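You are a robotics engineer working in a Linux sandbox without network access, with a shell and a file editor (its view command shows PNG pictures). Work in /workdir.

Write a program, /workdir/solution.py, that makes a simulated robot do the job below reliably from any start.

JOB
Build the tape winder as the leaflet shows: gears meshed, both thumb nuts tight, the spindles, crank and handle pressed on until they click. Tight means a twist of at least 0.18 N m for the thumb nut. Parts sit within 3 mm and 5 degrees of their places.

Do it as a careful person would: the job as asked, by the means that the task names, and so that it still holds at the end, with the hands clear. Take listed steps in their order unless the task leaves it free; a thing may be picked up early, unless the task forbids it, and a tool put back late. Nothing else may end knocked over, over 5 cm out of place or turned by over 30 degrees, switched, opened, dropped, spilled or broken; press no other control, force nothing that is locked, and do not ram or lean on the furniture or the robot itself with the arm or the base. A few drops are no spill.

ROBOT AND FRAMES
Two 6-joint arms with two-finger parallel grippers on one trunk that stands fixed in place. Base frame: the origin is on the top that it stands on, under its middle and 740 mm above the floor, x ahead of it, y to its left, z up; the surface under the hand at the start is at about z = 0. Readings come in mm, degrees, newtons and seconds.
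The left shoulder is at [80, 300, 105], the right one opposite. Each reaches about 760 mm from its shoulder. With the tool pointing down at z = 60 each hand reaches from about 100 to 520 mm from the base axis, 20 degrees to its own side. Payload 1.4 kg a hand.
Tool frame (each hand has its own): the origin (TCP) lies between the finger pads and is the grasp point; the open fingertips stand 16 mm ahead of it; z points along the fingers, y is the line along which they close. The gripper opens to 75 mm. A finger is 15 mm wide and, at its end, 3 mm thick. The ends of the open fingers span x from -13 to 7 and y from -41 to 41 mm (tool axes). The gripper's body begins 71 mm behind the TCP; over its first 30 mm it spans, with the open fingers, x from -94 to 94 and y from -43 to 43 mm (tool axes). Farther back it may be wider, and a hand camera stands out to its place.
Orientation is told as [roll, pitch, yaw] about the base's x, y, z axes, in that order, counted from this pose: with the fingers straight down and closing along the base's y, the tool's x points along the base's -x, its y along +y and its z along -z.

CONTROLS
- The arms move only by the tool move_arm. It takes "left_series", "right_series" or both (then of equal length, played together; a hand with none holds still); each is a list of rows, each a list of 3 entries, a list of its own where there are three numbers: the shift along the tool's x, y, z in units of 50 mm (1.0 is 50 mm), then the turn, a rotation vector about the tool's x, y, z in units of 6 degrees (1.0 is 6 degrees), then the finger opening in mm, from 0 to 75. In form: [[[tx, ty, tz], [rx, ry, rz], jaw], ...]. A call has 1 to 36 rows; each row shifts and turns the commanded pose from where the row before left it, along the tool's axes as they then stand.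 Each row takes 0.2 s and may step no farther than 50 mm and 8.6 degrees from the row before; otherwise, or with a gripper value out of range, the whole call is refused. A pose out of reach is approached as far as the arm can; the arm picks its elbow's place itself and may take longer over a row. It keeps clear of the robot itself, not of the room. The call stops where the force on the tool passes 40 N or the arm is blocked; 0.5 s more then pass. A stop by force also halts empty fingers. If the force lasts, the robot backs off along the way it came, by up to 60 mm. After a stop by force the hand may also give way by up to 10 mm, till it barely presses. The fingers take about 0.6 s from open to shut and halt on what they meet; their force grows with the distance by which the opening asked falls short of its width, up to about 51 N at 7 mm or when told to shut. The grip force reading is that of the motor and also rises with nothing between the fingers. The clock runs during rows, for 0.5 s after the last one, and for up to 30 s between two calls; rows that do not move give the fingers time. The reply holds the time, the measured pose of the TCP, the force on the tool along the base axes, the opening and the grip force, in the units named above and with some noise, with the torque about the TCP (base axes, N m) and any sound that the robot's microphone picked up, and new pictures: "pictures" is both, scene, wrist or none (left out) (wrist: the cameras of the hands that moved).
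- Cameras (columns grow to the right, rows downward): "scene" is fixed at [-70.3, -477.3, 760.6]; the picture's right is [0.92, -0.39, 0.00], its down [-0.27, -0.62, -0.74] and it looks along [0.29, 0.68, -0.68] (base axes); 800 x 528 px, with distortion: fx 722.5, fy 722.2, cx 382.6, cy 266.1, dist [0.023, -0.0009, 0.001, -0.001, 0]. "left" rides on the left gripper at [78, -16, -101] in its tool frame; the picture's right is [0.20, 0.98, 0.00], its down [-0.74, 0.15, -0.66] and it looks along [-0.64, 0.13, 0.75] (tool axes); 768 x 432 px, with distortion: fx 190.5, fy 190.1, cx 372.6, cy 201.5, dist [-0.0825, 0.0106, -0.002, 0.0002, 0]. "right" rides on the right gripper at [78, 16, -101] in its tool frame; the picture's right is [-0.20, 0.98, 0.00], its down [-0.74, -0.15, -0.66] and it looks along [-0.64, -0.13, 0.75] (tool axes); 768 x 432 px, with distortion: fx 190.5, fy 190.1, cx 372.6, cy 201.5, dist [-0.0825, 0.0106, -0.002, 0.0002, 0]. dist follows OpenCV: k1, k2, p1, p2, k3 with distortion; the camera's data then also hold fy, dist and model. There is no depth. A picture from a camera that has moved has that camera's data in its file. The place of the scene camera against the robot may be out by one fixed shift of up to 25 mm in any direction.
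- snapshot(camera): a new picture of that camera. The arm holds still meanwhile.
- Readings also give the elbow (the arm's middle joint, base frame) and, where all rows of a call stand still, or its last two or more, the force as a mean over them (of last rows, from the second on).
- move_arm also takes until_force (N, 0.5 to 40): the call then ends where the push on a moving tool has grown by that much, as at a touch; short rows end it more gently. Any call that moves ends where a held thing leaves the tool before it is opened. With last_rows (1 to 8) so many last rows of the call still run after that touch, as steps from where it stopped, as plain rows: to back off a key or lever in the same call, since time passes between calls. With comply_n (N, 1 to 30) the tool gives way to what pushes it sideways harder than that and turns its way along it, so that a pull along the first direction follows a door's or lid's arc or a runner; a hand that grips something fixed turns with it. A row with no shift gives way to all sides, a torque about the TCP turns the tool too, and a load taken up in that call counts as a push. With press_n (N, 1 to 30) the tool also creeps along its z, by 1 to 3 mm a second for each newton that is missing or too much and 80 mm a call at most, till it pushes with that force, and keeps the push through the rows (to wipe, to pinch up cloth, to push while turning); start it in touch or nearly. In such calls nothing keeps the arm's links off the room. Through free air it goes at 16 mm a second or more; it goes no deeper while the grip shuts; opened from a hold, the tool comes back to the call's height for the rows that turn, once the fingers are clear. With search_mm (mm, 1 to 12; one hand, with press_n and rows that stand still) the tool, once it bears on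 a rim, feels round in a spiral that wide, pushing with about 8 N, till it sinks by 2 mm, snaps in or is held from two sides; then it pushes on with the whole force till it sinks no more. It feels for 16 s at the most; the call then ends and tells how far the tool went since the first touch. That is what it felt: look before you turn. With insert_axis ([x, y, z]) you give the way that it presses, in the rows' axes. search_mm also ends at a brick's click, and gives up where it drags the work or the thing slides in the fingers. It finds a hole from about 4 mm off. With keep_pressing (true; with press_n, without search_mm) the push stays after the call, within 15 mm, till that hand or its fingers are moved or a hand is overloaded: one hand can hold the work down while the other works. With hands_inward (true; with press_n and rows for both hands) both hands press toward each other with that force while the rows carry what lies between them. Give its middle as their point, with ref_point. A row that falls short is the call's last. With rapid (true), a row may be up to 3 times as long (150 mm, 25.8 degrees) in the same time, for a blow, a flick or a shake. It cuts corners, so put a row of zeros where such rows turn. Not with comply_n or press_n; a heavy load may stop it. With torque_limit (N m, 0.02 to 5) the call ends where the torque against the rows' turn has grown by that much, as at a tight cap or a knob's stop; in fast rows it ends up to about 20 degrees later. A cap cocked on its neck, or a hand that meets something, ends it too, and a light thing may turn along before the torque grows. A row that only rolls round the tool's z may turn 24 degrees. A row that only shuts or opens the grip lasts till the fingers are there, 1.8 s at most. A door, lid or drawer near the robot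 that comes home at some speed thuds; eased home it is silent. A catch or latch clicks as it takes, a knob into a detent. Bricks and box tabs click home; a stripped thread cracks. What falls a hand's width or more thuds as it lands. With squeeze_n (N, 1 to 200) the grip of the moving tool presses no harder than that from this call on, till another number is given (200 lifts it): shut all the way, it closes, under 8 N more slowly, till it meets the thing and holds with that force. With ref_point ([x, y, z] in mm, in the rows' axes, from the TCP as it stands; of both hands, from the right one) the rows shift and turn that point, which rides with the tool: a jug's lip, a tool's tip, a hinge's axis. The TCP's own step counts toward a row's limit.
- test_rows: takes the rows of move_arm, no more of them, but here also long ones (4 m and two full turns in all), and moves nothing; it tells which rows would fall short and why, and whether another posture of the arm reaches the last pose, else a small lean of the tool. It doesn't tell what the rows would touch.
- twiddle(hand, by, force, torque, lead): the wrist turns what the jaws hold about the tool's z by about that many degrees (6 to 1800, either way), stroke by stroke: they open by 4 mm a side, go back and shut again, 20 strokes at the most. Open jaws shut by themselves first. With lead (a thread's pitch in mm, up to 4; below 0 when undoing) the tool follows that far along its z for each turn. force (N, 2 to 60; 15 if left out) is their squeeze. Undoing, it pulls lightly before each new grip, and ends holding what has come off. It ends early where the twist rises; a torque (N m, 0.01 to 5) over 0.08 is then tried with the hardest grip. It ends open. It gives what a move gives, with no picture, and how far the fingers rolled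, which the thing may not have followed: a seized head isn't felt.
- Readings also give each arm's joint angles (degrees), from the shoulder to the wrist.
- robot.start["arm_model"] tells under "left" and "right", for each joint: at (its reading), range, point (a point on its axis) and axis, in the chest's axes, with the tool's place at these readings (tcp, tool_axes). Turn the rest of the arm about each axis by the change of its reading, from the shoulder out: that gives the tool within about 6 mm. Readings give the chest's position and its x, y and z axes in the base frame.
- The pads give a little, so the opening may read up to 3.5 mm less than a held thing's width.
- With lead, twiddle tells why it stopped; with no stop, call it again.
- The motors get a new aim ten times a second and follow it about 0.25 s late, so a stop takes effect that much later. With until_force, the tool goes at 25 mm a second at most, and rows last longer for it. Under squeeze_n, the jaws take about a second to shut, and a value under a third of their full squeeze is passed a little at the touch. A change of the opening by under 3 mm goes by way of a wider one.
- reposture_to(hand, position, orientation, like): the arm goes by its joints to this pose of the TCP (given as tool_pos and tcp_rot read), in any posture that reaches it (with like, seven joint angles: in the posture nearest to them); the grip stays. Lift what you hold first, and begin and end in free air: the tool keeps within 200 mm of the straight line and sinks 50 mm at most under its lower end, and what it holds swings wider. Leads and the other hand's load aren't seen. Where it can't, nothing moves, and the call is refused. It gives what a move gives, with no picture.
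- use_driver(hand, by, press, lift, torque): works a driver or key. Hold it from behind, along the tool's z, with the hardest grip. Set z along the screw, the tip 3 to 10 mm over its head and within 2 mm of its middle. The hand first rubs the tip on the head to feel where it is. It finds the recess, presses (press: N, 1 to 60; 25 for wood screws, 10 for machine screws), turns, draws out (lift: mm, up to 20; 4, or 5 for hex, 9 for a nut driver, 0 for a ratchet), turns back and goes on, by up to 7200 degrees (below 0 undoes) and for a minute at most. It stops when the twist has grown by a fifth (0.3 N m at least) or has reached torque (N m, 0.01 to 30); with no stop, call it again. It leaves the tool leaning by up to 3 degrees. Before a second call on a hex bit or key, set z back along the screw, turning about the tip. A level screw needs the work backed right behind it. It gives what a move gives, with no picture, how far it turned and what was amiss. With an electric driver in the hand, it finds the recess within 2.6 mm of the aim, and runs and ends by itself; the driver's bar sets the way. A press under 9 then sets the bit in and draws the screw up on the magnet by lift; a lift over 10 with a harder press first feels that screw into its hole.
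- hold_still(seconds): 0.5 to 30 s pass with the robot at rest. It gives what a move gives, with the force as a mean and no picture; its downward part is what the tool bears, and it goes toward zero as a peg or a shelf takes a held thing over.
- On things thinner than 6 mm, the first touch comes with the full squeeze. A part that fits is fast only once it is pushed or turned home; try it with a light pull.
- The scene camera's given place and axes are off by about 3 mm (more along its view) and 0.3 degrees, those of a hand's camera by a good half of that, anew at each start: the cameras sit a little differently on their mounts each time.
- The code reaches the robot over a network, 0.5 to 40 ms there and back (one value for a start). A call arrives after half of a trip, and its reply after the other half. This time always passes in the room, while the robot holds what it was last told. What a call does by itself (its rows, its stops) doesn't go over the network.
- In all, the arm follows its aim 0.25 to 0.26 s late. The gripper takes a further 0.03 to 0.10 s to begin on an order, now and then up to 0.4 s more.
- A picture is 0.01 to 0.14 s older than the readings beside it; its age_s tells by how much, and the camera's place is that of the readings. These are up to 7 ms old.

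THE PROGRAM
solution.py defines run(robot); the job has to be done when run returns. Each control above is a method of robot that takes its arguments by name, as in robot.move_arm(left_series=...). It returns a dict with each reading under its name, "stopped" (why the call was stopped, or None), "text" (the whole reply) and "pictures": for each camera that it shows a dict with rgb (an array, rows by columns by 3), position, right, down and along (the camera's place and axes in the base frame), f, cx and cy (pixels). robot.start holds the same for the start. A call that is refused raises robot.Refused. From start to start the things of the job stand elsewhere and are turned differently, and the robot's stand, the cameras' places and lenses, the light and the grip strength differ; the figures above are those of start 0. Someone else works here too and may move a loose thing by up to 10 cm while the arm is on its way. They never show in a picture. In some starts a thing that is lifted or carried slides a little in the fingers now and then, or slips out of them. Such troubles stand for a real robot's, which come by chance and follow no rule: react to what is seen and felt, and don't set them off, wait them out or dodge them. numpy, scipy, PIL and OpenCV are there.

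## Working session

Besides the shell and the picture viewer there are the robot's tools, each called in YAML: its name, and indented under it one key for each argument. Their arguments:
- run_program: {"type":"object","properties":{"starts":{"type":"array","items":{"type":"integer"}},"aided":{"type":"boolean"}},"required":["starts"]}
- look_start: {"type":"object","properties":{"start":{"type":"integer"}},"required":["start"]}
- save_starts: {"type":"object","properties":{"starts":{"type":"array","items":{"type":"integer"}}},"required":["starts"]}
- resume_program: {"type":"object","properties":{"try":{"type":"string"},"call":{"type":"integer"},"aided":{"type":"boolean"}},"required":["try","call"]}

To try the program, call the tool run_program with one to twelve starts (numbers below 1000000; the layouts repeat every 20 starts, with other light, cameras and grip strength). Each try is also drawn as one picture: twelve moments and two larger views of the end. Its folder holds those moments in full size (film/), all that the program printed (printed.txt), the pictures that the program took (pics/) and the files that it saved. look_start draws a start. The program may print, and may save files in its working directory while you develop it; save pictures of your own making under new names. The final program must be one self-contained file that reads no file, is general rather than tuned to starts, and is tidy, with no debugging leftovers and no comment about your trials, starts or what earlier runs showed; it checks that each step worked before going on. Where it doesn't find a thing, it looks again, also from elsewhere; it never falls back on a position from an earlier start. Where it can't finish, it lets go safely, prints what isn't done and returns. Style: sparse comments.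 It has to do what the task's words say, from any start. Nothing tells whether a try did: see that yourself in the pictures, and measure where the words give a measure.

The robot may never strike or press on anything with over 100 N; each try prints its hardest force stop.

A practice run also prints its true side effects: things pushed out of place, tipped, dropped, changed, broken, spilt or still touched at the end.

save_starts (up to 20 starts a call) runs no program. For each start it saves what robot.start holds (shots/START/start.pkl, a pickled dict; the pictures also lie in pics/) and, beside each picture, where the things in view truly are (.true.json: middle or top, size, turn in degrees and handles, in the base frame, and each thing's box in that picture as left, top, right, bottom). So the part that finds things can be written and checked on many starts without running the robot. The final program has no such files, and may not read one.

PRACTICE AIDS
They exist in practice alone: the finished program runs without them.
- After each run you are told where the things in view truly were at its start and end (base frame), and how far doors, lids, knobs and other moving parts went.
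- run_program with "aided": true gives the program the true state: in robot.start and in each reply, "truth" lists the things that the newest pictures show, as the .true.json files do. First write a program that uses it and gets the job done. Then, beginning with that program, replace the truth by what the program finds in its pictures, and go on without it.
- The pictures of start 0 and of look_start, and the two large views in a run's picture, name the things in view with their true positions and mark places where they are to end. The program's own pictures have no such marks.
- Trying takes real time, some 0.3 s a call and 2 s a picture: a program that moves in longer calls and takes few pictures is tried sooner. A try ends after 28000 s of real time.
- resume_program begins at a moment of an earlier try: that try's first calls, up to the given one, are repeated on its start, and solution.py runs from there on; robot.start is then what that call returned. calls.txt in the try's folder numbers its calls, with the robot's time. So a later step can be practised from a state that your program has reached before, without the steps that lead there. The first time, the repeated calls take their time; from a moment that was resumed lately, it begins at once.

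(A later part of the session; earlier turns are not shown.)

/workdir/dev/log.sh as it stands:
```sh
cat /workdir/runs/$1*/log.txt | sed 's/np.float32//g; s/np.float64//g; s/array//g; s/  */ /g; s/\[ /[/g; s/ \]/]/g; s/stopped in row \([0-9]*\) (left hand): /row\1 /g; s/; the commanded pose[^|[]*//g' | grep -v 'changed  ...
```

run_program:
  starts: [44,45,46,47]

```text
start 44: the program ran to its end; ended at 1202 s after 441 calls; force stops 0; side effects: none; picture: runs/016_start44/film.png
truly, at the start (base frame, mm): winder base middle [262.0, 192.0, 38.0], turned -99.0 degrees; ball bearing middle [239.0, 17.0, 19.0], turned -90.0 degrees; ball bearing middle [239.0, -45.0, 19.0], turned -90.0 degrees; ball bearing middle [239.0, -107.0, 19.0], turned -90.0 degrees; crank gear middle [229.0, 521.0, 28.0], turned -88.0 degrees; double gear middle [232.0, 401.0, 23.0], turned -88.0 degrees; spindle gear middle [306.0, 398.0, 32.0], turned -88.0 degrees; cassette deck middle [374.0, 465.0, 26.0], turned -88.0 degrees; pillar middle [401.0, 17.0, 26.0], turned -90.0 degrees; washer middle [293.0, 17.0, 19.0], turned -90.0 degrees; pillar middle [401.0, -45.0, 26.0], turned -90.0 degrees; washer middle [293.0, -45.0, 19.0], turned -90.0 degrees; thumb nut middle [347.0, 17.0, 16.0], turned -90.0 degrees; thumb nut middle [347.0, -45.0, 16.0], turned -90.0 degrees; drive spindle middle [293.0, -107.0, 20.0], turned -90.0 degrees; idler spindle middle [347.0, -107.0, 20.0], turned -90.0 degrees
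truly, at the end (base frame, mm): winder base middle [262.0, 192.0, 38.0], turned -98.0 degrees; crank gear middle [204.0, 121.0, 41.0], turned -104.0 degrees; double gear middle [250.0, 151.0, 32.0], turned 147.0 degrees; cassette deck middle [292.0, 188.0, 58.0], turned -99.0 degrees; pillar middle [281.0, 121.0, 33.0], turned -89.0 degrees; washer middle [282.0, 120.0, 59.0], turned -161.0 degrees; washer middle [302.0, 255.0, 59.0], turned 33.0 degrees; thumb nut middle [282.0, 120.0, 67.0], turned -171.0 degrees; thumb nut middle [302.0, 255.0, 67.0], turned -79.0 degrees; drive spindle middle [290.0, 167.0, 69.0], turned 18.0 degrees; crank arm middle [201.0, 102.0, 56.0], turned -93.0 degrees; crank handle middle [151.0, 93.0, 9.0], turned -55.0 degrees; winder parts board middle [320.0, -45.0, 11.0], turned -90.0 degrees; pink record cloth middle [634.0, -244.0, 15.0]; gear board middle [299.0, 463.0, 9.0], turned -88.0 degrees; leaflet middle [595.0, 254.0, 133.0], turned -88.0 degrees
double gear: it does not go on
washer: it does not go on
thumb nut: it does not go on
thumb nut: tightened with 0.35 N m
thumb nut: tightened with 0.35 N m
idler spindle: it does not go on
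handle: it fell off
handle: it is not where it was
handle: it is not where it was
The tape winder is built.

start 45: the program ran to its end; ended at 1155 s after 428 calls; force stops 0; side effects: none; picture: runs/016_start45/film.png
truly, at the start (base frame, mm): winder base middle [305.0, 200.0, 38.0], turned -90.0 degrees; ball bearing middle [239.0, 17.0, 19.0], turned -90.0 degrees; ball bearing middle [239.0, -45.0, 19.0], turned -90.0 degrees; ball bearing middle [239.0, -107.0, 19.0], turned -90.0 degrees; crank gear middle [252.0, 525.0, 28.0], turned -98.0 degrees; double gear middle [234.0, 406.0, 23.0], turned -98.0 degrees; spindle gear middle [306.0, 391.0, 32.0], turned -98.0 degrees; cassette deck middle [385.0, 445.0, 26.0], turned -98.0 degrees; pillar middle [401.0, 17.0, 26.0], turned -90.0 degrees; washer middle [293.0, 17.0, 19.0], turned -90.0 degrees; pillar middle [401.0, -45.0, 26.0], turned -90.0 degrees; washer middle [293.0, -45.0, 19.0], turned -90.0 degrees; thumb nut middle [347.0, 17.0, 16.0], turned -90.0 degrees; thumb nut middle [347.0, -45.0, 16.0], turned -90.0 degrees; drive spindle middle [293.0, -107.0, 20.0], turned -90.0 degrees; idler spindle middle [347.0, -107.0, 20.0], turned -90.0 degrees
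truly, at the end (base frame, mm): winder base middle [305.0, 200.0, 38.0], turned -90.0 degrees; crank gear middle [261.0, 135.0, 37.0], turned 177.0 degrees; double gear middle [298.0, 157.0, 32.0], turned -152.0 degrees; spindle gear middle [336.0, 180.0, 41.0], turned -64.0 degrees; cassette deck middle [335.0, 201.0, 58.0], turned -90.0 degrees; pillar middle [335.0, 133.0, 33.0], turned -2.0 degrees; washer middle [335.0, 132.0, 59.0], turned -134.0 degrees; pillar middle [335.0, 268.0, 33.0], turned -50.0 degrees; washer middle [336.0, 268.0, 59.0], turned -123.0 degrees; thumb nut middle [335.0, 132.0, 67.0], turned -164.0 degrees; thumb nut middle [335.0, 268.0, 67.0], turned -71.0 degrees; drive spindle middle [336.0, 180.0, 69.0], turned -19.0 degrees; idler spindle middle [335.0, 222.0, 69.0], turned 29.0 degrees; crank arm middle [253.0, 121.0, 55.0], turned -119.0 degrees; crank handle middle [243.0, 104.0, 68.0], turned -63.0 degrees; winder parts board middle [320.0, -44.0, 11.0], turned -90.0 degrees
bearing: it does not go on
double gear: it does not go on
thumb nut: it does not go on
thumb nut: tightened with 0.33 N m
thumb nut: tightened with 0.35 N m
idler spindle: it does not go on
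The tape winder is built.

start 46: the program ran to its end; ended at 983 s after 338 calls; force stops 0; side effects: none; picture: runs/016_start46/film.png
truly, at the start (base frame, mm): winder base middle [293.0, 198.0, 38.0], turned -89.0 degrees; ball bearing middle [239.0, 17.0, 19.0], turned -90.0 degrees; ball bearing middle [239.0, -45.0, 19.0], turned -90.0 degrees; ball bearing middle [239.0, -107.0, 19.0], turned -90.0 degrees; crank gear middle [267.0, 511.0, 28.0], turned -93.0 degrees; double gear middle [260.0, 391.0, 23.0], turned -93.0 degrees; spindle gear middle [332.0, 382.0, 32.0], turned -93.0 degrees; cassette deck middle [406.0, 442.0, 26.0], turned -93.0 degrees; pillar middle [401.0, 17.0, 26.0], turned -90.0 degrees; washer middle [293.0, 17.0, 19.0], turned -90.0 degrees; pillar middle [401.0, -45.0, 26.0], turned -90.0 degrees; washer middle [293.0, -45.0, 19.0], turned -90.0 degrees; thumb nut middle [347.0, 17.0, 16.0], turned -90.0 degrees; thumb nut middle [347.0, -45.0, 16.0], turned -90.0 degrees; drive spindle middle [293.0, -107.0, 20.0], turned -90.0 degrees; idler spindle middle [347.0, -107.0, 20.0], turned -90.0 degrees
truly, at the end (base frame, mm): winder base middle [293.0, 198.0, 38.0], turned -89.0 degrees; crank gear middle [250.0, 133.0, 37.0], turned 160.0 degrees; double gear middle [287.0, 156.0, 32.0], turned -140.0 degrees; spindle gear middle [323.0, 178.0, 41.0], turned -175.0 degrees; cassette deck middle [323.0, 199.0, 58.0], turned -90.0 degrees; pillar middle [323.0, 131.0, 33.0], turned -164.0 degrees; washer middle [324.0, 131.0, 59.0], turned -122.0 degrees; pillar middle [322.0, 267.0, 33.0], turned -51.0 degrees; washer middle [322.0, 267.0, 59.0], turned -126.0 degrees; thumb nut middle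 [324.0, 131.0, 67.0], turned -149.0 degrees; thumb nut middle [322.0, 267.0, 67.0], turned -75.0 degrees; drive spindle middle [323.0, 178.0, 69.0], turned -88.0 degrees; idler spindle middle [323.0, 220.0, 69.0], turned -117.0 degrees; crank arm middle [236.0, 125.0, 56.0], turned -149.0 degrees; crank handle middle [219.0, 115.0, 67.0], turned -74.0 degrees; winder parts board middle [320.0, -45.0, 11.0], turned -90.0 degrees
thumb nut: tightened with 0.36 N m
thumb nut: it does not go on
thumb nut: tightened with 0.42 N m
The tape winder is built.

start 47: the program ran to its end; ended at 960 s after 348 calls; force stops 0; side effects: none; picture: runs/016_start47/film.png
truly, at the start (base frame, mm): winder base middle [305.0, 200.0, 38.0], turned -90.0 degrees; ball bearing middle [239.0, 17.0, 19.0], turned -90.0 degrees; ball bearing middle [239.0, -45.0, 19.0], turned -90.0 degrees; ball bearing middle [239.0, -107.0, 19.0], turned -90.0 degrees; crank gear middle [224.0, 529.0, 28.0], turned -92.0 degrees; double gear middle [219.0, 409.0, 23.0], turned -92.0 degrees; spindle gear middle [292.0, 401.0, 32.0], turned -92.0 degrees; cassette deck middle [365.0, 463.0, 26.0], turned -92.0 degrees; pillar middle [401.0, 17.0, 26.0], turned -90.0 degrees; washer middle [293.0, 17.0, 19.0], turned -90.0 degrees; pillar middle [401.0, -45.0, 26.0], turned -90.0 degrees; washer middle [293.0, -45.0, 19.0], turned -90.0 degrees; thumb nut middle [347.0, 17.0, 16.0], turned -90.0 degrees; thumb nut middle [347.0, -45.0, 16.0], turned -90.0 degrees; drive spindle middle [293.0, -107.0, 20.0], turned -90.0 degrees; idler spindle middle [347.0, -107.0, 20.0], turned -90.0 degrees
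truly, at the end (base frame, mm): winder base middle [305.0, 200.0, 38.0], turned -90.0 degrees; ball bearing middle [335.0, 179.0, 21.0], turned -20.0 degrees; crank gear middle [262.0, 136.0, 37.0], turned 158.0 degrees; double gear middle [299.0, 158.0, 32.0], turned -144.0 degrees; spindle gear middle [306.0, 250.0, 31.0], turned 139.0 degrees; cassette deck middle [335.0, 200.0, 59.0], turned -90.0 degrees; pillar middle [335.0, 132.0, 33.0], turned -162.0 degrees; washer middle [336.0, 132.0, 59.0], turned -130.0 degrees; washer middle [336.0, 268.0, 60.0], turned -128.0 degrees; thumb nut middle [335.0, 132.0, 67.0], turned -96.0 degrees; thumb nut middle [335.0, 268.0, 69.0], turned -99.0 degrees; drive spindle middle [326.0, 185.0, 69.0], turned -86.0 degrees; idler spindle middle [336.0, 222.0, 70.0], turned -115.0 degrees; crank arm middle [249.0, 127.0, 56.0], turned -148.0 degrees; crank handle middle [232.0, 117.0, 67.0], turned -71.0 degrees; winder parts board middle [320.0, -45.0, 11.0], turned -90.0 degrees
thumb nut: tightened with 0.34 N m
thumb nut: tightened with 0.34 N m
The tape winder is built.
```

```bash
cd /workdir; sh dev/log.sh 016_start47 190 | grep -v "align\|^ press\|^found\|at grip\|^ nut\|^ stroke"
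```

```text
cal [-1.03 0.19 1.85 0.27 -1.92 0.07] 9.06 [0.38 -0.69 0.19 0.56 0.62] [0.39 2.74 2.08] [-0.15 -0.29 -0.12] [-0.43 -0.02 -0.22]
grip bearing 1.89 -59.23 0.0 [59.22 25.38 95.01 59.6 90. -0.]
 above [0.49 0.2 0.02] 1.0 0.68
 held 0.31 20.2 58.0 [1.53 -0.04 15.7] was [1.5 0.01 15.65]
 in hand 20.2 [1.47 -0.07 16.04] [-0.58 0.78 59.07] 0.48 0.92
 over [0.43 0.64 9.71 -0.04 -0.17 0.1] [0. 0.]
 in [0.51 0.06 -0.01 -0.08 -0.08 0.1]
 left at [0.03 -0.09 -0.19 -0.02 -0.12 0.11] 1.0 0.6
== placed bearing call 19 t=68.7 real=81
grip bearing 1.05 -63.87 0.0 [63.86 37.66 75.87 66.46 90. -0.]
 above [0.44 0.3 0.] 1.0 0.54
 held 0.4 20.3 57.7 [-0.14 -0.01 14.95] was [0.03 -0.07 14.98]
 in hand 20.3 [-0.44 -0.06 14.66] [-0.79 0.96 63.55] 0.59 0.91
 over [0.61 0.14 9.53 -0. -0.13 0.18] [0. 0.]
 in [-0.43 -0.64 1.22 -0.29 0.16 0.09]
 in [-1.05 -0.62 1.54 -0.24 0.24 0.09]
 left at [-0.03 -0.06 -0.57 -0.11 0.02 0.09] 1.0 0.66
== placed bearing call 32 t=102.9 real=117
grip bearing 2.07 -7.39 0.0 [62.65 47.26 59.43 73.29 90. 55.25]
 above [0.46 0.35 0.06] 0.97 0.52
 pic37 nu [-0.07 -0.1 -0.24] deck1:0.4/0.0
 held 0.39 20.7 58.2 [2.19 0.08 16.97] was [1.82 0.33 16.98]
 in hand 20.7 [1.94 0.06 16.85] [-0.18 0.26 7.3] 0.44 0.95
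 over [0.22 0.18 10.21 0.1 0.1 -0.38] [0. 0.]
 in [-0.32 -0.08 -0.05 0.14 0.45 -0.38]
gone spindle gear 2 0.28
 pic43 nu [-0.09 -0.67 -0.39] spind2:0.3/0.0
 left at [-0.01 0.01 -0.17 -0.08 0.04 -0.38] 0.99 0.69
== placed bearing call 43 t=133.5 real=147
grip spindle gear 0.02 24.42 0.0 [-24.42 7.26 117.64 55.09 90. -0.]
 above [-0.53 1.27 5.2] 0.98 0.55
 above [0.44 0.07 0.69] 0.98 0.7
 held 0.67 10.5 57.8 [0.69 0.08 42.82] was [0.82 0.4 43.61]
 in hand 10.5 [1.01 0.12 42.32] [0.04 -1.66 -27.48] 0.74 0.96
 over [-0.79 -0.22 12. 0.33 -0.08 0.11] [0. 0.]
 in [-3.35 1.48 2.15 0.48 0.27 0.12]
 in [-5.51 2.77 1.52 0.67 0.94 0.12]
 pic64 nu [-0.16 -0.45 -0.12] spind2:0.5/0.0 crank5:0.1/0.0
 relocate spindle gear [(0.07), (0.05), (0.05), (0.06)]
 left at [-0.02 -0.11 0.34 0.17 0.1 0.12] 0.46 None
== placed spindle gear call 64 t=177.8 real=200
grip crank gear 2.83 56.59 0.0 [-56.59 13.15 109.97 56.87 90. -0.]
 above [0.24 0.23 0.03] 0.98 0.76
 held 0.8 18.4 58.2 [1.63 0.05 28.93] was [1.56 0.01 28.87]
 pic71 nu [0.04 -0.22 -0.23] spind2:0.6/0.2
 in hand 18.4 [1.14 0.06 28.75] [0.24 0.59 -51.76] 0.94 0.94
 over [-0.3 -0.6 9.68 -0.26 -0.17 0.16] [0. 0.]
 in [-0.67 0.04 0.15 -0.27 -0.17 0.16]
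 pic75 nu [0.04 -0.41 -0.38] spind2:0.5/0.2
 left at [0.04 0. -1.02 0.06 0.06 -0.] 0.97 0.93
== placed crank gear call 75 t=211.2 real=232
grip double gear 1.69 36.43 0.0 [-36.44 -6.95 129.4 57.54 90. -0.]
 above [-0.01 -0.15 -0.01] 0.96 0.85
 held 0.8 18.4 58.1 [-0.44 0.05 37.76] was [-0.27 -0.02 37.74]
 pic80 nu [-0.39 -0.18 0.2] spind2:0.3/0.0
 in hand 18.4 [-0.6 0.06 37.77] [0.42 0.69 -31.9] 0.9 0.94
 over [0.45 -0.06 14.89 0.23 0.12 -0.01] [0. 0.]
 mesh [-2.24 0.84 10.73 -0.13 0.21 -0.]
 mesh [-2.32 -1.35 9.76 -0.57 0.03 7.7]
 mesh [-2.22 -1.85 9.07 -0.62 0.21 15.49]
 mesh [-1.05 -2.71 9.26 -0.72 -0.02 23.38]
 mesh [-1.6 -2.24 8.43 -0.67 0.07 31.77]
 mesh [-1.02 -0.87 5.77 -0.49 0.06 39.77]
 mesh [-0.6 -0.61 2.64 -0.51 0.32 32.28]
 in [-0.66 -0.27 0.14 -0.65 0.29 32.48]
 pic91 nu [0.67 0.49 -0.34] spind2:0.0/0.0
 left at [0.04 0.13 0.08 -0.28 0.39 32.27] 0.96 0.79
== placed double gear call 91 t=247.5 real=279
grip pillar 2.56 39.46 0.0 [34.89 41.24 67.55 71.2 90. 74.35]
 pic92 nu [-0.45 0.36 -0.08] spind2:0.0/0.0
 above [0.49 0.22 -0.03] 0.87 0.93
 pic96 nu [-0.19 0.12 0.06] spind2:0.0/0.0
 held 0.45 14.9 58.3 [0.28 0.05 31.93] was [0.18 0.4 31.92]
 pic98 nu [-0.74 -0.26 0.19] spind2:0.0/0.0
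 in hand 14.9 [-0.02 0.04 31.35] [0.41 0.99 -39.79] 0.83 0.84
 over [0.31 0.38 60.54 -0.01 0.07 -0.05] [0. 0.]
 in [-1.14 0.87 1.18 -0.04 0.19 -0.05]
 pic102 nu [0.12 -0.95 -0.34] spind2:0.0/0.0
 left at [0.05 0.2 -0.73 -0.06 0.09 -0.05] 1.0 0.83
== placed pillar call 102 t=281.9 real=318
grip pillar 8.08 -46.15 16.0 [46.15 42.64 64.26 57.09 90. -0.]
 above [0.06 -0.06 -0.02] 0.85 0.63
 held 0.82 14.4 57.7 [5.66 0.05 31.93] was [5.84 -0.19 31.9]
 pic108 nu [-1.07 -0.08 0.14] spind2:0.0/0.0
 in hand 14.4 [5.56 -0.03 32.27] [6.63 -15.4 45.25] 0.72 0.85
 over [-0.1 -0.02 62. 0.02 0.01 0.13] [0. 0.]
 in [-1.14 -0.02 0.44 -0.04 0.24 0.1]
 pic112 nu [-0.93 -0.11 -0.39] spind2:0.0/0.0
 left at [0.05 0.03 0.64 -0.01 0.01 0.1] 0.79 0.56
== placed pillar call 112 t=314.6 real=355
grip deck 5.19 88.09 0.0 [-35.28 22.43 99.77 57.79 90. 52.81]
 above [0.11 -0.64 -0.02] 0.82 0.78
 held 0.74 53.0 57.5 [2.05 0.05 10.67] was [2.21 0.2 10.65]
 in hand 53.0 [1.4 0.08 10.22] [0.05 0.35 -90.12] 0.6 1.0
 over [0.13 0.1 28.38 -0.15 -0.13 0.01] [0. 0.]
 in [-0.5 0.32 3.64 -0.16 -0.14 -0.09]
 in [-0.6 0.6 3.56 -0.16 -0.14 -0.19]
 pic126 nu [0.28 0.24 0.24] spind2:0.0/0.0
 left at [-0.06 0.3 0.51 1.33 2.55 -0.36] 0.81 0.66
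== placed deck call 126 t=352.1 real=393
grip washer 9.34 -51.75 0.0 [51.75 32.16 85.11 62.72 90. -0.]
gone thumb nut 9 0.17
 pic127 nu [-0.21 -0.47 0.07] deck1:0.8/0.2 spind2:0.0/0.0 thumb9:0.2/0.0
 above [0.13 -0.39 -0.] 0.99 0.52
 pic132 nu [-0.17 -0.46 0.2] deck1:0.8/0.2
 held 0.45 21.8 58.3 [0.61 0.02 9.7] was [0.2 -0.04 9.68]
yaw 15.39
 pic134 nu [-0.91 -0.24 0.3] spind2:0.0/0.0
 in hand 21.7 [0.9 0.07 9.98] [-0.08 0.35 51.67] 0.87 0.94
 over [-0.13 -0.44 20.95 -0.17 0.02 0.11] [0. 0.]
 in [-1.41 1.11 7.18 0.16 0.28 0.11]
 pic140 nu [-0.78 -0.55 -0.] spind2:0.0/0.0
 left at [-0.03 0.06 -0.48 -0.02 0. 0.11] 0.9 0.76
== placed washer call 140 t=394.8 real=442
grip washer 13.24 -57.09 8.0 [57.09 35.24 79.1 57.65 90. -0.]
 above [0.5 0.12 0.02] 0.99 0.53
 held 0.62 21.9 58.1 [-1.4 -0. 10.44] was [-1.17 0.21 10.4]
yaw 10.04
 in hand 21.9 [-1.31 -0.03 10.78] [4.18 -7.52 57.03] 0.68 0.88
 over [-0.18 0.01 20.71 -0.02 0.03 -0.02] [0. 0.]
 in [-0.97 0.25 8.42 0.07 0.02 -0.12]
 in [-1.19 0.4 8.48 -0.04 0.21 -0.14]
 pic156 nu [-0.32 -0.08 -0.17] spind2:0.0/0.0
 left at [-0.02 -0.02 0.17 0.16 0.13 -0.14] 0.85 0.49
== placed washer call 156 t=435.2 real=487
grip thumb nut 1.46 -45.63 0.0 [45.62 40.57 71.65 67.77 90. -0.]
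 pic157 nu [-0.12 -0.27 0.14] deck1:0.9/0.3
 above [0.2 -0.02 0.] 0.98 0.96
 pic161 nu [-0.11 -0.19 0.3] deck1:0.9/0.3
 held 0.82 24.4 58.0 [-0.2 -0. 18.94] was [0.14 -0.05 18.94]
 pic163 nu [-0.36 -0.13 0.27] spind2:0.0/0.0
 in hand 24.4 [-0.26 0.04 18.94] [-0.27 0.63 45.41] 0.63 0.98
 over [-0.57 -0.32 9.16 0.05 0.14 -0.02] [0. 0.]
 in [-0.9 0.49 5.89 0.03 0.24 -0.02]
 in [-1.07 -0.68 -0.54 -0.26 0.19 -0.01]
 pic169 nu [0.01 -0. 0.21] spind2:0.0/0.0
 left at [0.03 -0.01 -0.39 -0.06 -0.14 -0.01] 0.77 0.79
== placed thumb nut call 169 t=466.6 real=524
 pic170 nu [0.05 0.28 0.14] spind2:0.0/0.0
 pic172 nu [0.1 0.25 0.16] spind2:0.0/0.0
 pic192 nu [0.07 0.22 -0.04] spind2:0.0/0.0
 pic212 nu [0.1 0.2 -0.25] spind2:0.0/0.0
 [214 t=606.6] move_arm {'rapid': False, 'torque_limit': 0.12} row3 the torque grew by the amount asked[4.8, -1.6, 1.0]
 pic216 nu [0.74 -0.09 -0.04] spind2:0.0/0.0 washe11:0.2/0.0
 twists [0. 0.12 0.2 0.18 0.26 0.28 0.34] 0.07
== tight call 227 t=623.9 real=824
grip thumb nut 4.85 28.82 0.0 [45.62 43.67 66.33 69.99 90. 74.45]
 pic228 nu [-0.14 -0.12 0.15] spind2:0.0/0.0
 above [0.22 -0.34 -0.04] 0.97 0.98
 pic236 nu [0.34 -0.03 0.37] doubl4:0.4/0.0
 held 0.78 24.5 58.2 [2.05 -0.01 19.75] was [2.06 0.14 19.7]
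 pic238 nu [-0.38 -0.26 -0.04] spind2:0.0/0.0 thumb10:0.4/0.0 washe11:0.2/0.0
 in hand 24.5 [1.63 -0.02 19.21] [0.58 -0.19 -28.8] 0.67 0.92
 over [0.39 0.46 9.85 -0.01 0.11 0.] [0. 0.]
 in [-0.53 0.92 6.49 0.08 0.21 0.]
 in [-1.67 -0.33 -0.28 0.19 0.71 0.11]
 pic243 nu [-0.2 -0.6 -0.32] spind2:0.0/0.0 washe11:0.4/0.0
 left at [-0.07 -0.02 -1.05 -0.06 0.04 0.11] 0.89 0.74
== placed thumb nut call 243 t=662.6 real=867
 pic245 nu [-0.19 0.02 0.05] deck1:0.4/0.0 spind2:0.0/0.0 washe12:0.4/0.0
 pic247 nu [-0.16 0.1 -0.15] deck1:0.4/0.0 spind2:0.0/0.0
 pic268 nu [-0.14 0.03 -0.09] deck1:0.5/0.5 spind2:0.0/0.0 washe12:0.4/0.0
 [278 t=765.0] move_arm {'rapid': True, 'torque_limit': 0.25} row16 the torque grew by the amount asked[-1.3, 1.9, 0.1]
 pic280 nu [0.03 0.01 -0.29] spind2:0.0/0.0 thumb10:0.0/0.0 washe11:0.2/0.0 washe12:0.4/0.0
 twists [0. 0.14 0.19 0.27 0.23 0.29 0.26 0.29 0.34] 0.05
== tight call 292 t=784.4 real=1060
grip idler spindle 12.12 -55.7 16.0 [55.69 47.22 59.37 57.4 90. -0.]
 above [-0.15 -0.06 0.] 0.92 0.76
 pic297 nu [-0.48 -0.22 -0.02] idler15:0.9/0.2
 held 0.18 14.4 57.7 [1.13 -0.01 20.2] was [0.98 0.05 20.24]
 pic299 nu [-0.07 0.29 0.01] washe12:0.4/0.0 idler15:1.0/0.3
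 in hand 14.4 [0.93 -0.01 19.93] [7.96 -14.95 54.97] 0.27 0.96
 over [0.02 -0.83 9.8 -0.01 0.07 -0.01] [0. 0.]
 in [-0.87 -0.7 1.61 0.09 0.08 -0.11] snap
 pic304 nu [-0.23 0.33 -0.27] spind2:0.0/0.0
 left at [0.09 -0.02 1.01 -0. 0.06 -0.11] 0.99 0.55
== placed idler spindle call 304 t=820.0 real=1101
grip drive spindle 14.87 -61.22 12.0 [61.21 44.3 64.28 59.41 90. -0.]
 above [0.28 -0.09 0.] 1.0 0.63
 held 0.33 14.5 57.8 [1.62 -0.02 19.56] was [1.53 -0.37 19.56]
yaw 8.77
 pic312 nu [0.06 -0.19 0.13] spind2:0.0/0.0 washe11:0.5/0.2 washe12:0.2/0.0
 in hand 14.5 [1.59 -0.04 19.71] [6.38 -10.96 60.35] 0.36 0.92
 over [0.48 0.84 10.83 -0.05 -0.24 0.] [0. 0.]
 in [-0.08 -0.18 0.13 -0.05 -0.24 -0.3]
 in [-2.36 1.41 0.26 0.3 0.31 -0.07]
 in [-5. 2.4 0.23 0.63 1.09 -0.07]
 in [-7.67 3.61 0.32 1.04 1.93 -0.07]
 in [-11.34 4.74 0.49 1.12 2.2 0.39]
 pic322 nu [0.09 0.48 -0.21] washe12:0.3/0.0 drive16:0.6/0.2
 relocate drive spindle [(0.12), (0.06), (0.04), (0.01)]
 left at [-0.11 -0.03 -2.56 -0.05 0.16 0.37] 0.57 0.16
== placed drive spindle call 322 t=871.6 real=1176
grip crank 9.25 68.34 0.0 [-47.99 22.56 100.1 57.33 90. 20.35]
 above [-0.16 -0.13 -0.] 0.95 0.79
 held 0.67 20.8 57.7 [0.37 -0.02 17.67] was [0.21 -0.01 17.66]
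yaw 8.63
 pic331 nu [0.25 -0.04 0.16] washe12:0.3/0.0 pilla13:0.1/0.0
 in hand 20.8 [0.03 -0.05 17.41] [-0.34 0.09 -69.93] 0.71 0.97
 over [-0.19 0.33 13.68 0.16 0.23 -0.03] [0. 0.]
 in [-1.25 0.24 0.55 0.02 0.41 -0.13] snap
 pic335 nu [0.6 -0.01 -0.28] thumb10:0.0/0.0 washe12:0.4/0.0 pilla13:0.1/0.0 drive16:0.0/0.0
 left at [-0.09 0.14 -1.22 0.04 0.09 0.5] 0.92 0.79
== placed crank call 335 t=912.0 real=1215
grip handle 13.31 -50.84 24.0 [50.84 46.16 61.2 48.63 90. -0.]
 above [0.9 0.06 0.] 1.0 0.57
 held 0.59 17.3 57.9 [4.75 -0.02 25.] was [4.63 0.06 25.04]
 pic342 nu [-0.28 -0.16 -0.47] spind2:0.0/0.0 thumb10:0.5/0.8 washe11:0.3/0.0 washe12:0.4/0.0 pilla13:0.0/0.0 pilla14:0.7/0.3
 in hand 17.0 [4.87 0.03 24.85] [11.12 -23.48 49.79] 0.74 0.92
 over [-0.77 -0.1 15.56 -0.02 0.18 0.33] [0. 0.]
 in [0.31 -2.5 0.65 -0.73 -0.32 0.22] snap
 pic346 nu [-0.25 0.16 -0.68] spind2:0.0/0.0 washe11:0.5/0.0 washe12:0.4/0.0 pilla13:0.0/0.0 drive16:0.6/0.2
 left at [-0.08 -0.14 0.93 0.09 -0.01 0.22] 0.86 0.3
== placed handle call 346 t=955.0 real=1268
```

View /workdir/runs/016_start47/film.png

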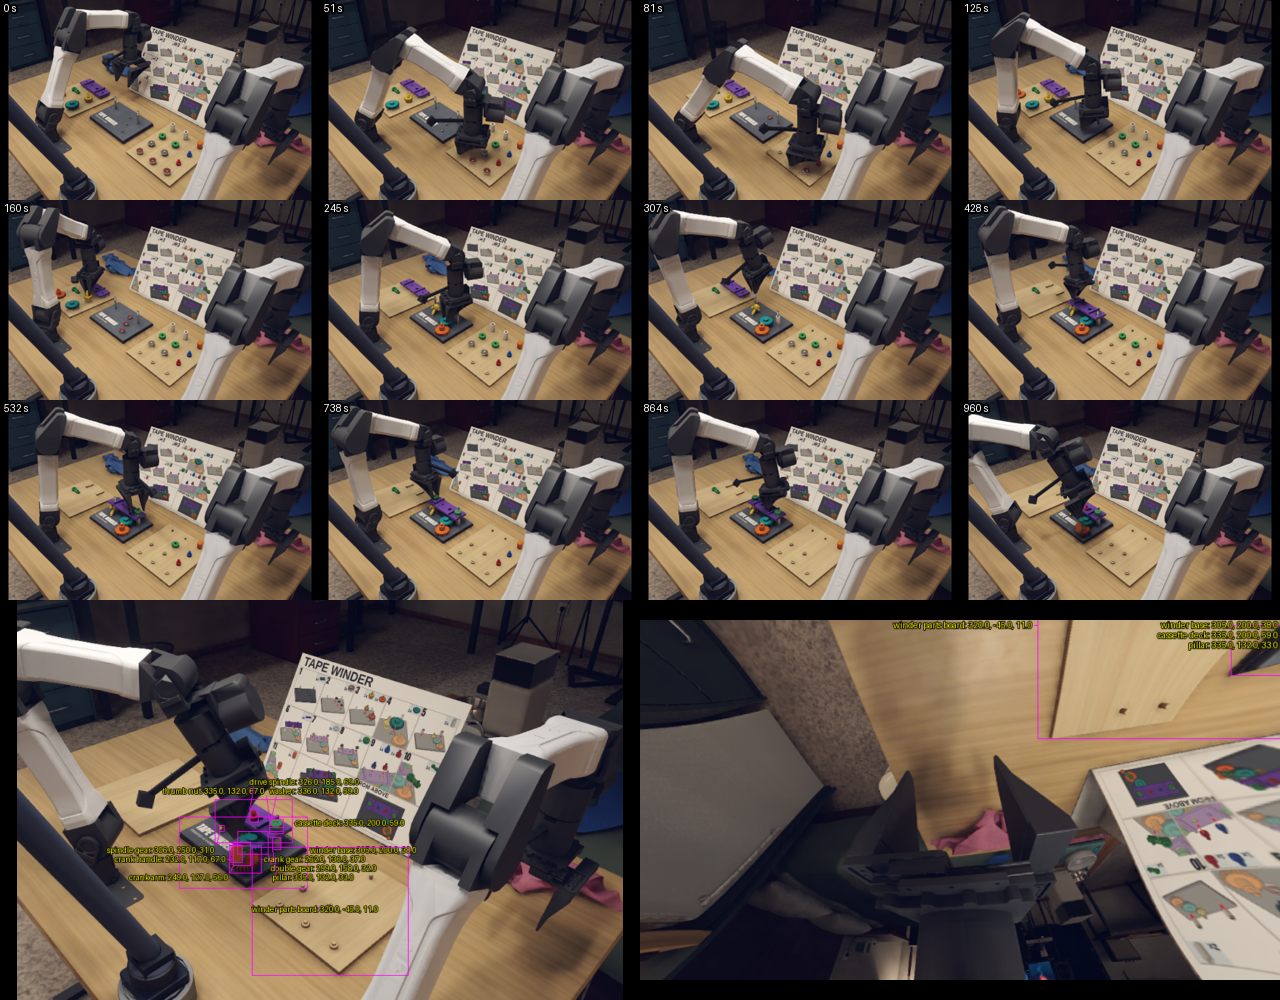

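```bash
cd /workdir; sh dev/log.sh 016_start47 190 | sed -n '/gone spindle/,/placed spindle/p'; ls runs/016_start47/ov | sed -n 18,28p | tr '\n' ' '; python3 dev/ovs.py 016_start47:44,45,56,58,64,71 -b 270,60,490,260 -z 2.2 -c 3
```

```text
gone spindle gear 2 0.28
 pic43 nu [-0.09 -0.67 -0.39] spind2:0.3/0.0
 left at [-0.01 0.01 -0.17 -0.08 0.04 -0.38] 0.99 0.69
== placed bearing call 43 t=133.5 real=147
found spindle gear 0.79 [280.31 400.69 4.86] -1.63 [(0.59)]
grip spindle gear 0.02 24.42 0.0 [-24.42 7.26 117.64 55.09 90. -0.]
 above [-0.53 1.27 5.2] 0.98 0.55
 above [0.44 0.07 0.69] 0.98 0.7
 align [0.4 -0.67 0.29] [0.27 -0.1 0.03]
 at grip [0.44 -0.75 -4.76]
 at grip [0.54 -0.85 -4.56]
 at grip [0.54 -0.75 -4.46]
 at grip [0.54 -0.75 -4.36]
 at grip [0.54 -0.85 -3.86]
 at grip [0.54 -0.85 -3.76]
 at grip [0.76 -0.93 -3.47]
 held 0.67 10.5 57.8 [0.69 0.08 42.82] was [0.82 0.4 43.61]
 in hand 10.5 [1.01 0.12 42.32] [0.04 -1.66 -27.48] 0.74 0.96
 align [1.96 0.2 0.98] [-0.53 -1.57 1.11]
 align [-1.64 -0.2 -0.22] [0.22 0.28 0.1]
 align [0.86 0.5 -1.02] [-0.31 0.09 -0.13]
 over [-0.79 -0.22 12. 0.33 -0.08 0.11] [0. 0.]
 press 6 True [-3.0, 1.1, 0.2] [-2.3 1.5 -10.] [-1.16 0.97 -4.67]
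 in [-3.35 1.48 2.15 0.48 0.27 0.12]
 press 8 True [-2.9, 1.2, 0.0] [-1.7 1.2 -0.8] [-1.7 1.2 -0.8]
 in [-5.51 2.77 1.52 0.67 0.94 0.12]
 pic64 nu [-0.16 -0.45 -0.12] spind2:0.5/0.0 crank5:0.1/0.0
 relocate spindle gear [(0.07), (0.05), (0.05), (0.06)]
 left at [-0.02 -0.11 0.34 0.17 0.1 0.12] 0.46 None
== placed spindle gear call 64 t=177.8 real=200
043.jpg 045.jpg 046.jpg 047.jpg 056.jpg 058.jpg 064.jpg 065.jpg 069.jpg 071.jpg 075.jpg 
```

```bash
cd /workdir; python3 dev/ovs.py 016_start47:46,47,56,58,64,71 -b 270,60,490,260 -z 2.2 -c 3
```

```text
(no output)
```

```bash
cd /workdir; sh dev/log.sh 016_start44 190 | grep -v "align\|^ press\|^found\|at grip\|^ nut\|^ stroke\|^ pic" | sed -n '/placed spindle gear/,/placed pillar/p;/placed idler/,$p'
```

```text
== placed spindle gear call 63 t=179.0 real=199
grip crank gear 3.41 51.67 0.0 [-51.67 15.74 106.67 57.59 90. -0.]
 above [0.38 0.01 -0.01] 0.97 0.77
 held 0.75 18.4 59.2 [1.6 0.06 28.86] was [1.85 -0.31 28.89]
 in hand 18.4 [1.57 0.07 28.83] [0.38 0.48 -56.31] 0.92 0.96
 over [-1.33 -0.69 10.61 -0.09 -0.14 0.15] [0. 0.]
 in [-0.94 -0.58 5.79 -0.03 -0.06 0.05]
 in [-0.43 -0.32 0.32 0.49 0.18 0.05]
 left at [-0.05 0.02 -0.46 -0.02 -0.2 0.1] 0.99 0.89
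== placed crank gear call 79 t=219.4 real=239
grip double gear 2.01 29.74 0.0 [-29.73 -0.77 123.63 57.14 90. -0.]
 above [0.04 -0.15 -0.02] 0.95 0.85
 held 0.85 18.3 60.2 [0.63 0.07 37.67] was [0.65 0.67 37.68]
 in hand 18.3 [0.51 0.09 37.36] [0.08 -0. -34.43] 0.91 0.83
 over [0.49 -0.46 15.94 0.06 -0.27 -0.16] [0. 0.]
 mesh [-0.55 1.66 7.28 -0.11 0.6 -0.]
 mesh [-4.77 2.2 6.41 -0.44 1.11 -8.21]
 in [-5.24 3.73 6.68 -0.47 1.33 -8.12]
 in [-5.55 3.63 6.57 -0.39 1.39 -8.13]
 in [-6.91 4.07 6.52 -0.08 2.33 -8.18]
TROUBLE double gear it does not go on
 in hand 18.3 [0.4 0.12 37.1] [0.26 0.51 -34.66] 0.92 0.96
 over [0.55 -0.62 14.37 -0.14 0.04 0.17] [-0. 0.]
 mesh [0.5 -0.83 8.54 -0.26 -0.25 0.06]
 mesh [-0.86 -1.42 7.31 -0.16 -0.01 7.76]
 mesh [0.8 -0.67 6.44 -0.29 -0.19 15.75]
 mesh [0.17 0.79 4.15 -0.16 -0.13 23.75]
 in [0.07 0.49 0.66 -0.29 -0.17 23.65]
 left at [0.06 0.15 0.01 -0.32 0.17 22.71] 0.95 0.83
== placed double gear call 106 t=279.5 real=313
grip pillar 5.62 -38.17 8.0 [38.18 45.08 59.89 67.02 90. -0.]
 above [0.09 -0.44 -0.03] 0.86 0.58
 held 0.45 14.8 60.1 [2.13 0.04 33.03] was [1.85 -0.45 33.05]
 in hand 14.8 [1.99 0.03 32.74] [2.68 -7.25 38.47] 0.58 0.86
 over [0.64 -0.1 61.37 0.13 -0.22 -0.08] [0. 0.]
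 in [-0.04 -0.37 0.64 -0.06 -0.15 -0.11]
 left at [-0.03 0.05 -1.28 0.08 -0.03 -0.11] 0.98 0.86
== placed pillar call 119 t=314.7 real=351
== placed idler spindle call 359 t=949.1 real=1229
grip drive spindle 15.05 -58.64 12.0 [58.64 46.82 59.92 61.25 90. -0.]
 above [0.17 -0.05 0.01] 1.0 0.59
 held 0.4 14.8 60.3 [-0.18 -0. 18.46] was [-0.42 0.19 18.5]
yaw 7.97
 in hand 14.8 [-0.3 0. 18.04] [5.75 -10.1 58.99] 0.46 0.86
 over [0.17 0.39 10.47 -0.03 -0.13 0.12] [0. 0.]
 in [0.02 0.04 0.23 -0.11 -0.34 0.04] snap
 left at [0.08 0.08 -0.5 0.07 0.05 0.04] 0.96 0.79
== placed drive spindle call 374 t=994.0 real=1276
grip crank 10.29 72.59 0.0 [-45.34 26.31 94.64 59.04 90. 27.24]
 above [-0.02 -0.27 -0.01] 0.97 0.79
 held 0.78 20.9 60.1 [0.85 -0. 17.56] was [1.17 0.03 17.54]
yaw 9.32
 in hand 20.9 [0.79 0.03 17.88] [0.13 0.21 -70.1] 0.8 0.98
 over [0.22 -0.9 14.11 0.2 -0.11 -0.1] [0. 0.]
 in [-0.63 0.5 -1.22 0.16 0.08 -0.] snap
 left at [-0.13 0.15 -1.71 -0.23 0.04 0.52] 0.95 0.78
== placed crank call 387 t=1029.9 real=1312
grip handle 14.32 -48.7 28.0 [48.7 44.77 64.7 42.53 90. -0.]
 above [0.33 0.28 -0.] 1.0 0.57
 held 0.6 17.2 59.9 [6.68 -0.01 25.52] was [6.73 -0.12 25.51]
 in hand 17.2 [6.64 -0.07 25.36] [12.21 -26.85 48.08] 0.85 0.8
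 over [0.62 -0.42 17.49 -0.01 0.01 0.04] [0. 0.]
 in [0.07 -4.78 8.87 -1.27 -0.06 -0.25]
 in [1.73 -7.62 -0.14 -1.87 -0.46 -0.36]
 in [5.15 -11.91 -0.26 -3.13 -1.48 -0.33]
 in [12.73 -20.75 -0.41 -5.31 -3.55 -0.34]
 in [22.15 -30.41 -0.6 -7.53 -5.69 -0.67]
 relocate handle [(0.02), (0.02), (0.04), (0.04)]
 left at [0.09 0.08 0.75 -0.04 -0.18 -1.03] 0.17 None
TROUBLE handle it fell off
grip handle 1.48 -58.12 0.0 [58.12 9.65 109.38 60.97 90. -0.]
gone handle 17 0.19
 above None 0.19 None
TROUBLE handle it is not where it was
grip handle 1.49 -57.11 0.0 [57.12 8.84 108.97 62.19 90. -0.]
 above [5.34 11.04 12.68] 0.87 0.37
TROUBLE handle it is not where it was
grip handle 1.48 -54.76 0.0 [54.76 6.93 108.21 64.86 90. -0.]
 above [0.36 -0.03 0.17] 0.91 0.32
 above [0.02 0.12 0.13] 0.88 0.34
 held 0.49 17.3 59.6 [-0.54 -0.01 23.49] was [0.39 -0.19 23.84]
 in hand 17.3 [-0.31 0.05 23.51] [0.42 -0.42 54.95] 0.37 1.0
 over [-0.25 0.92 14.92 0.17 0.1 0.4] [-0. 0.]
 in [-2.05 3.44 -8.84 0.28 0.35 0.49]
 in [-4.84 0.42 -14.13 -0.87 0.86 0.27]
 in [-7.63 -1.09 -16.31 -1.5 1.36 0.26]
 in [-10.29 -8.57 -25.59 -3.29 2.38 -0.03]
 in [-14.44 -18.65 -28.56 -6.61 3.56 -0.2]
 relocate handle [(0.11), (0.03), (0.06), (0.04)]
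 left at [-0.08 0.1 -0.77 -0.02 -0.16 -0.3] 0.6 0.13
== placed handle call 439 t=1195.8 real=1547
```

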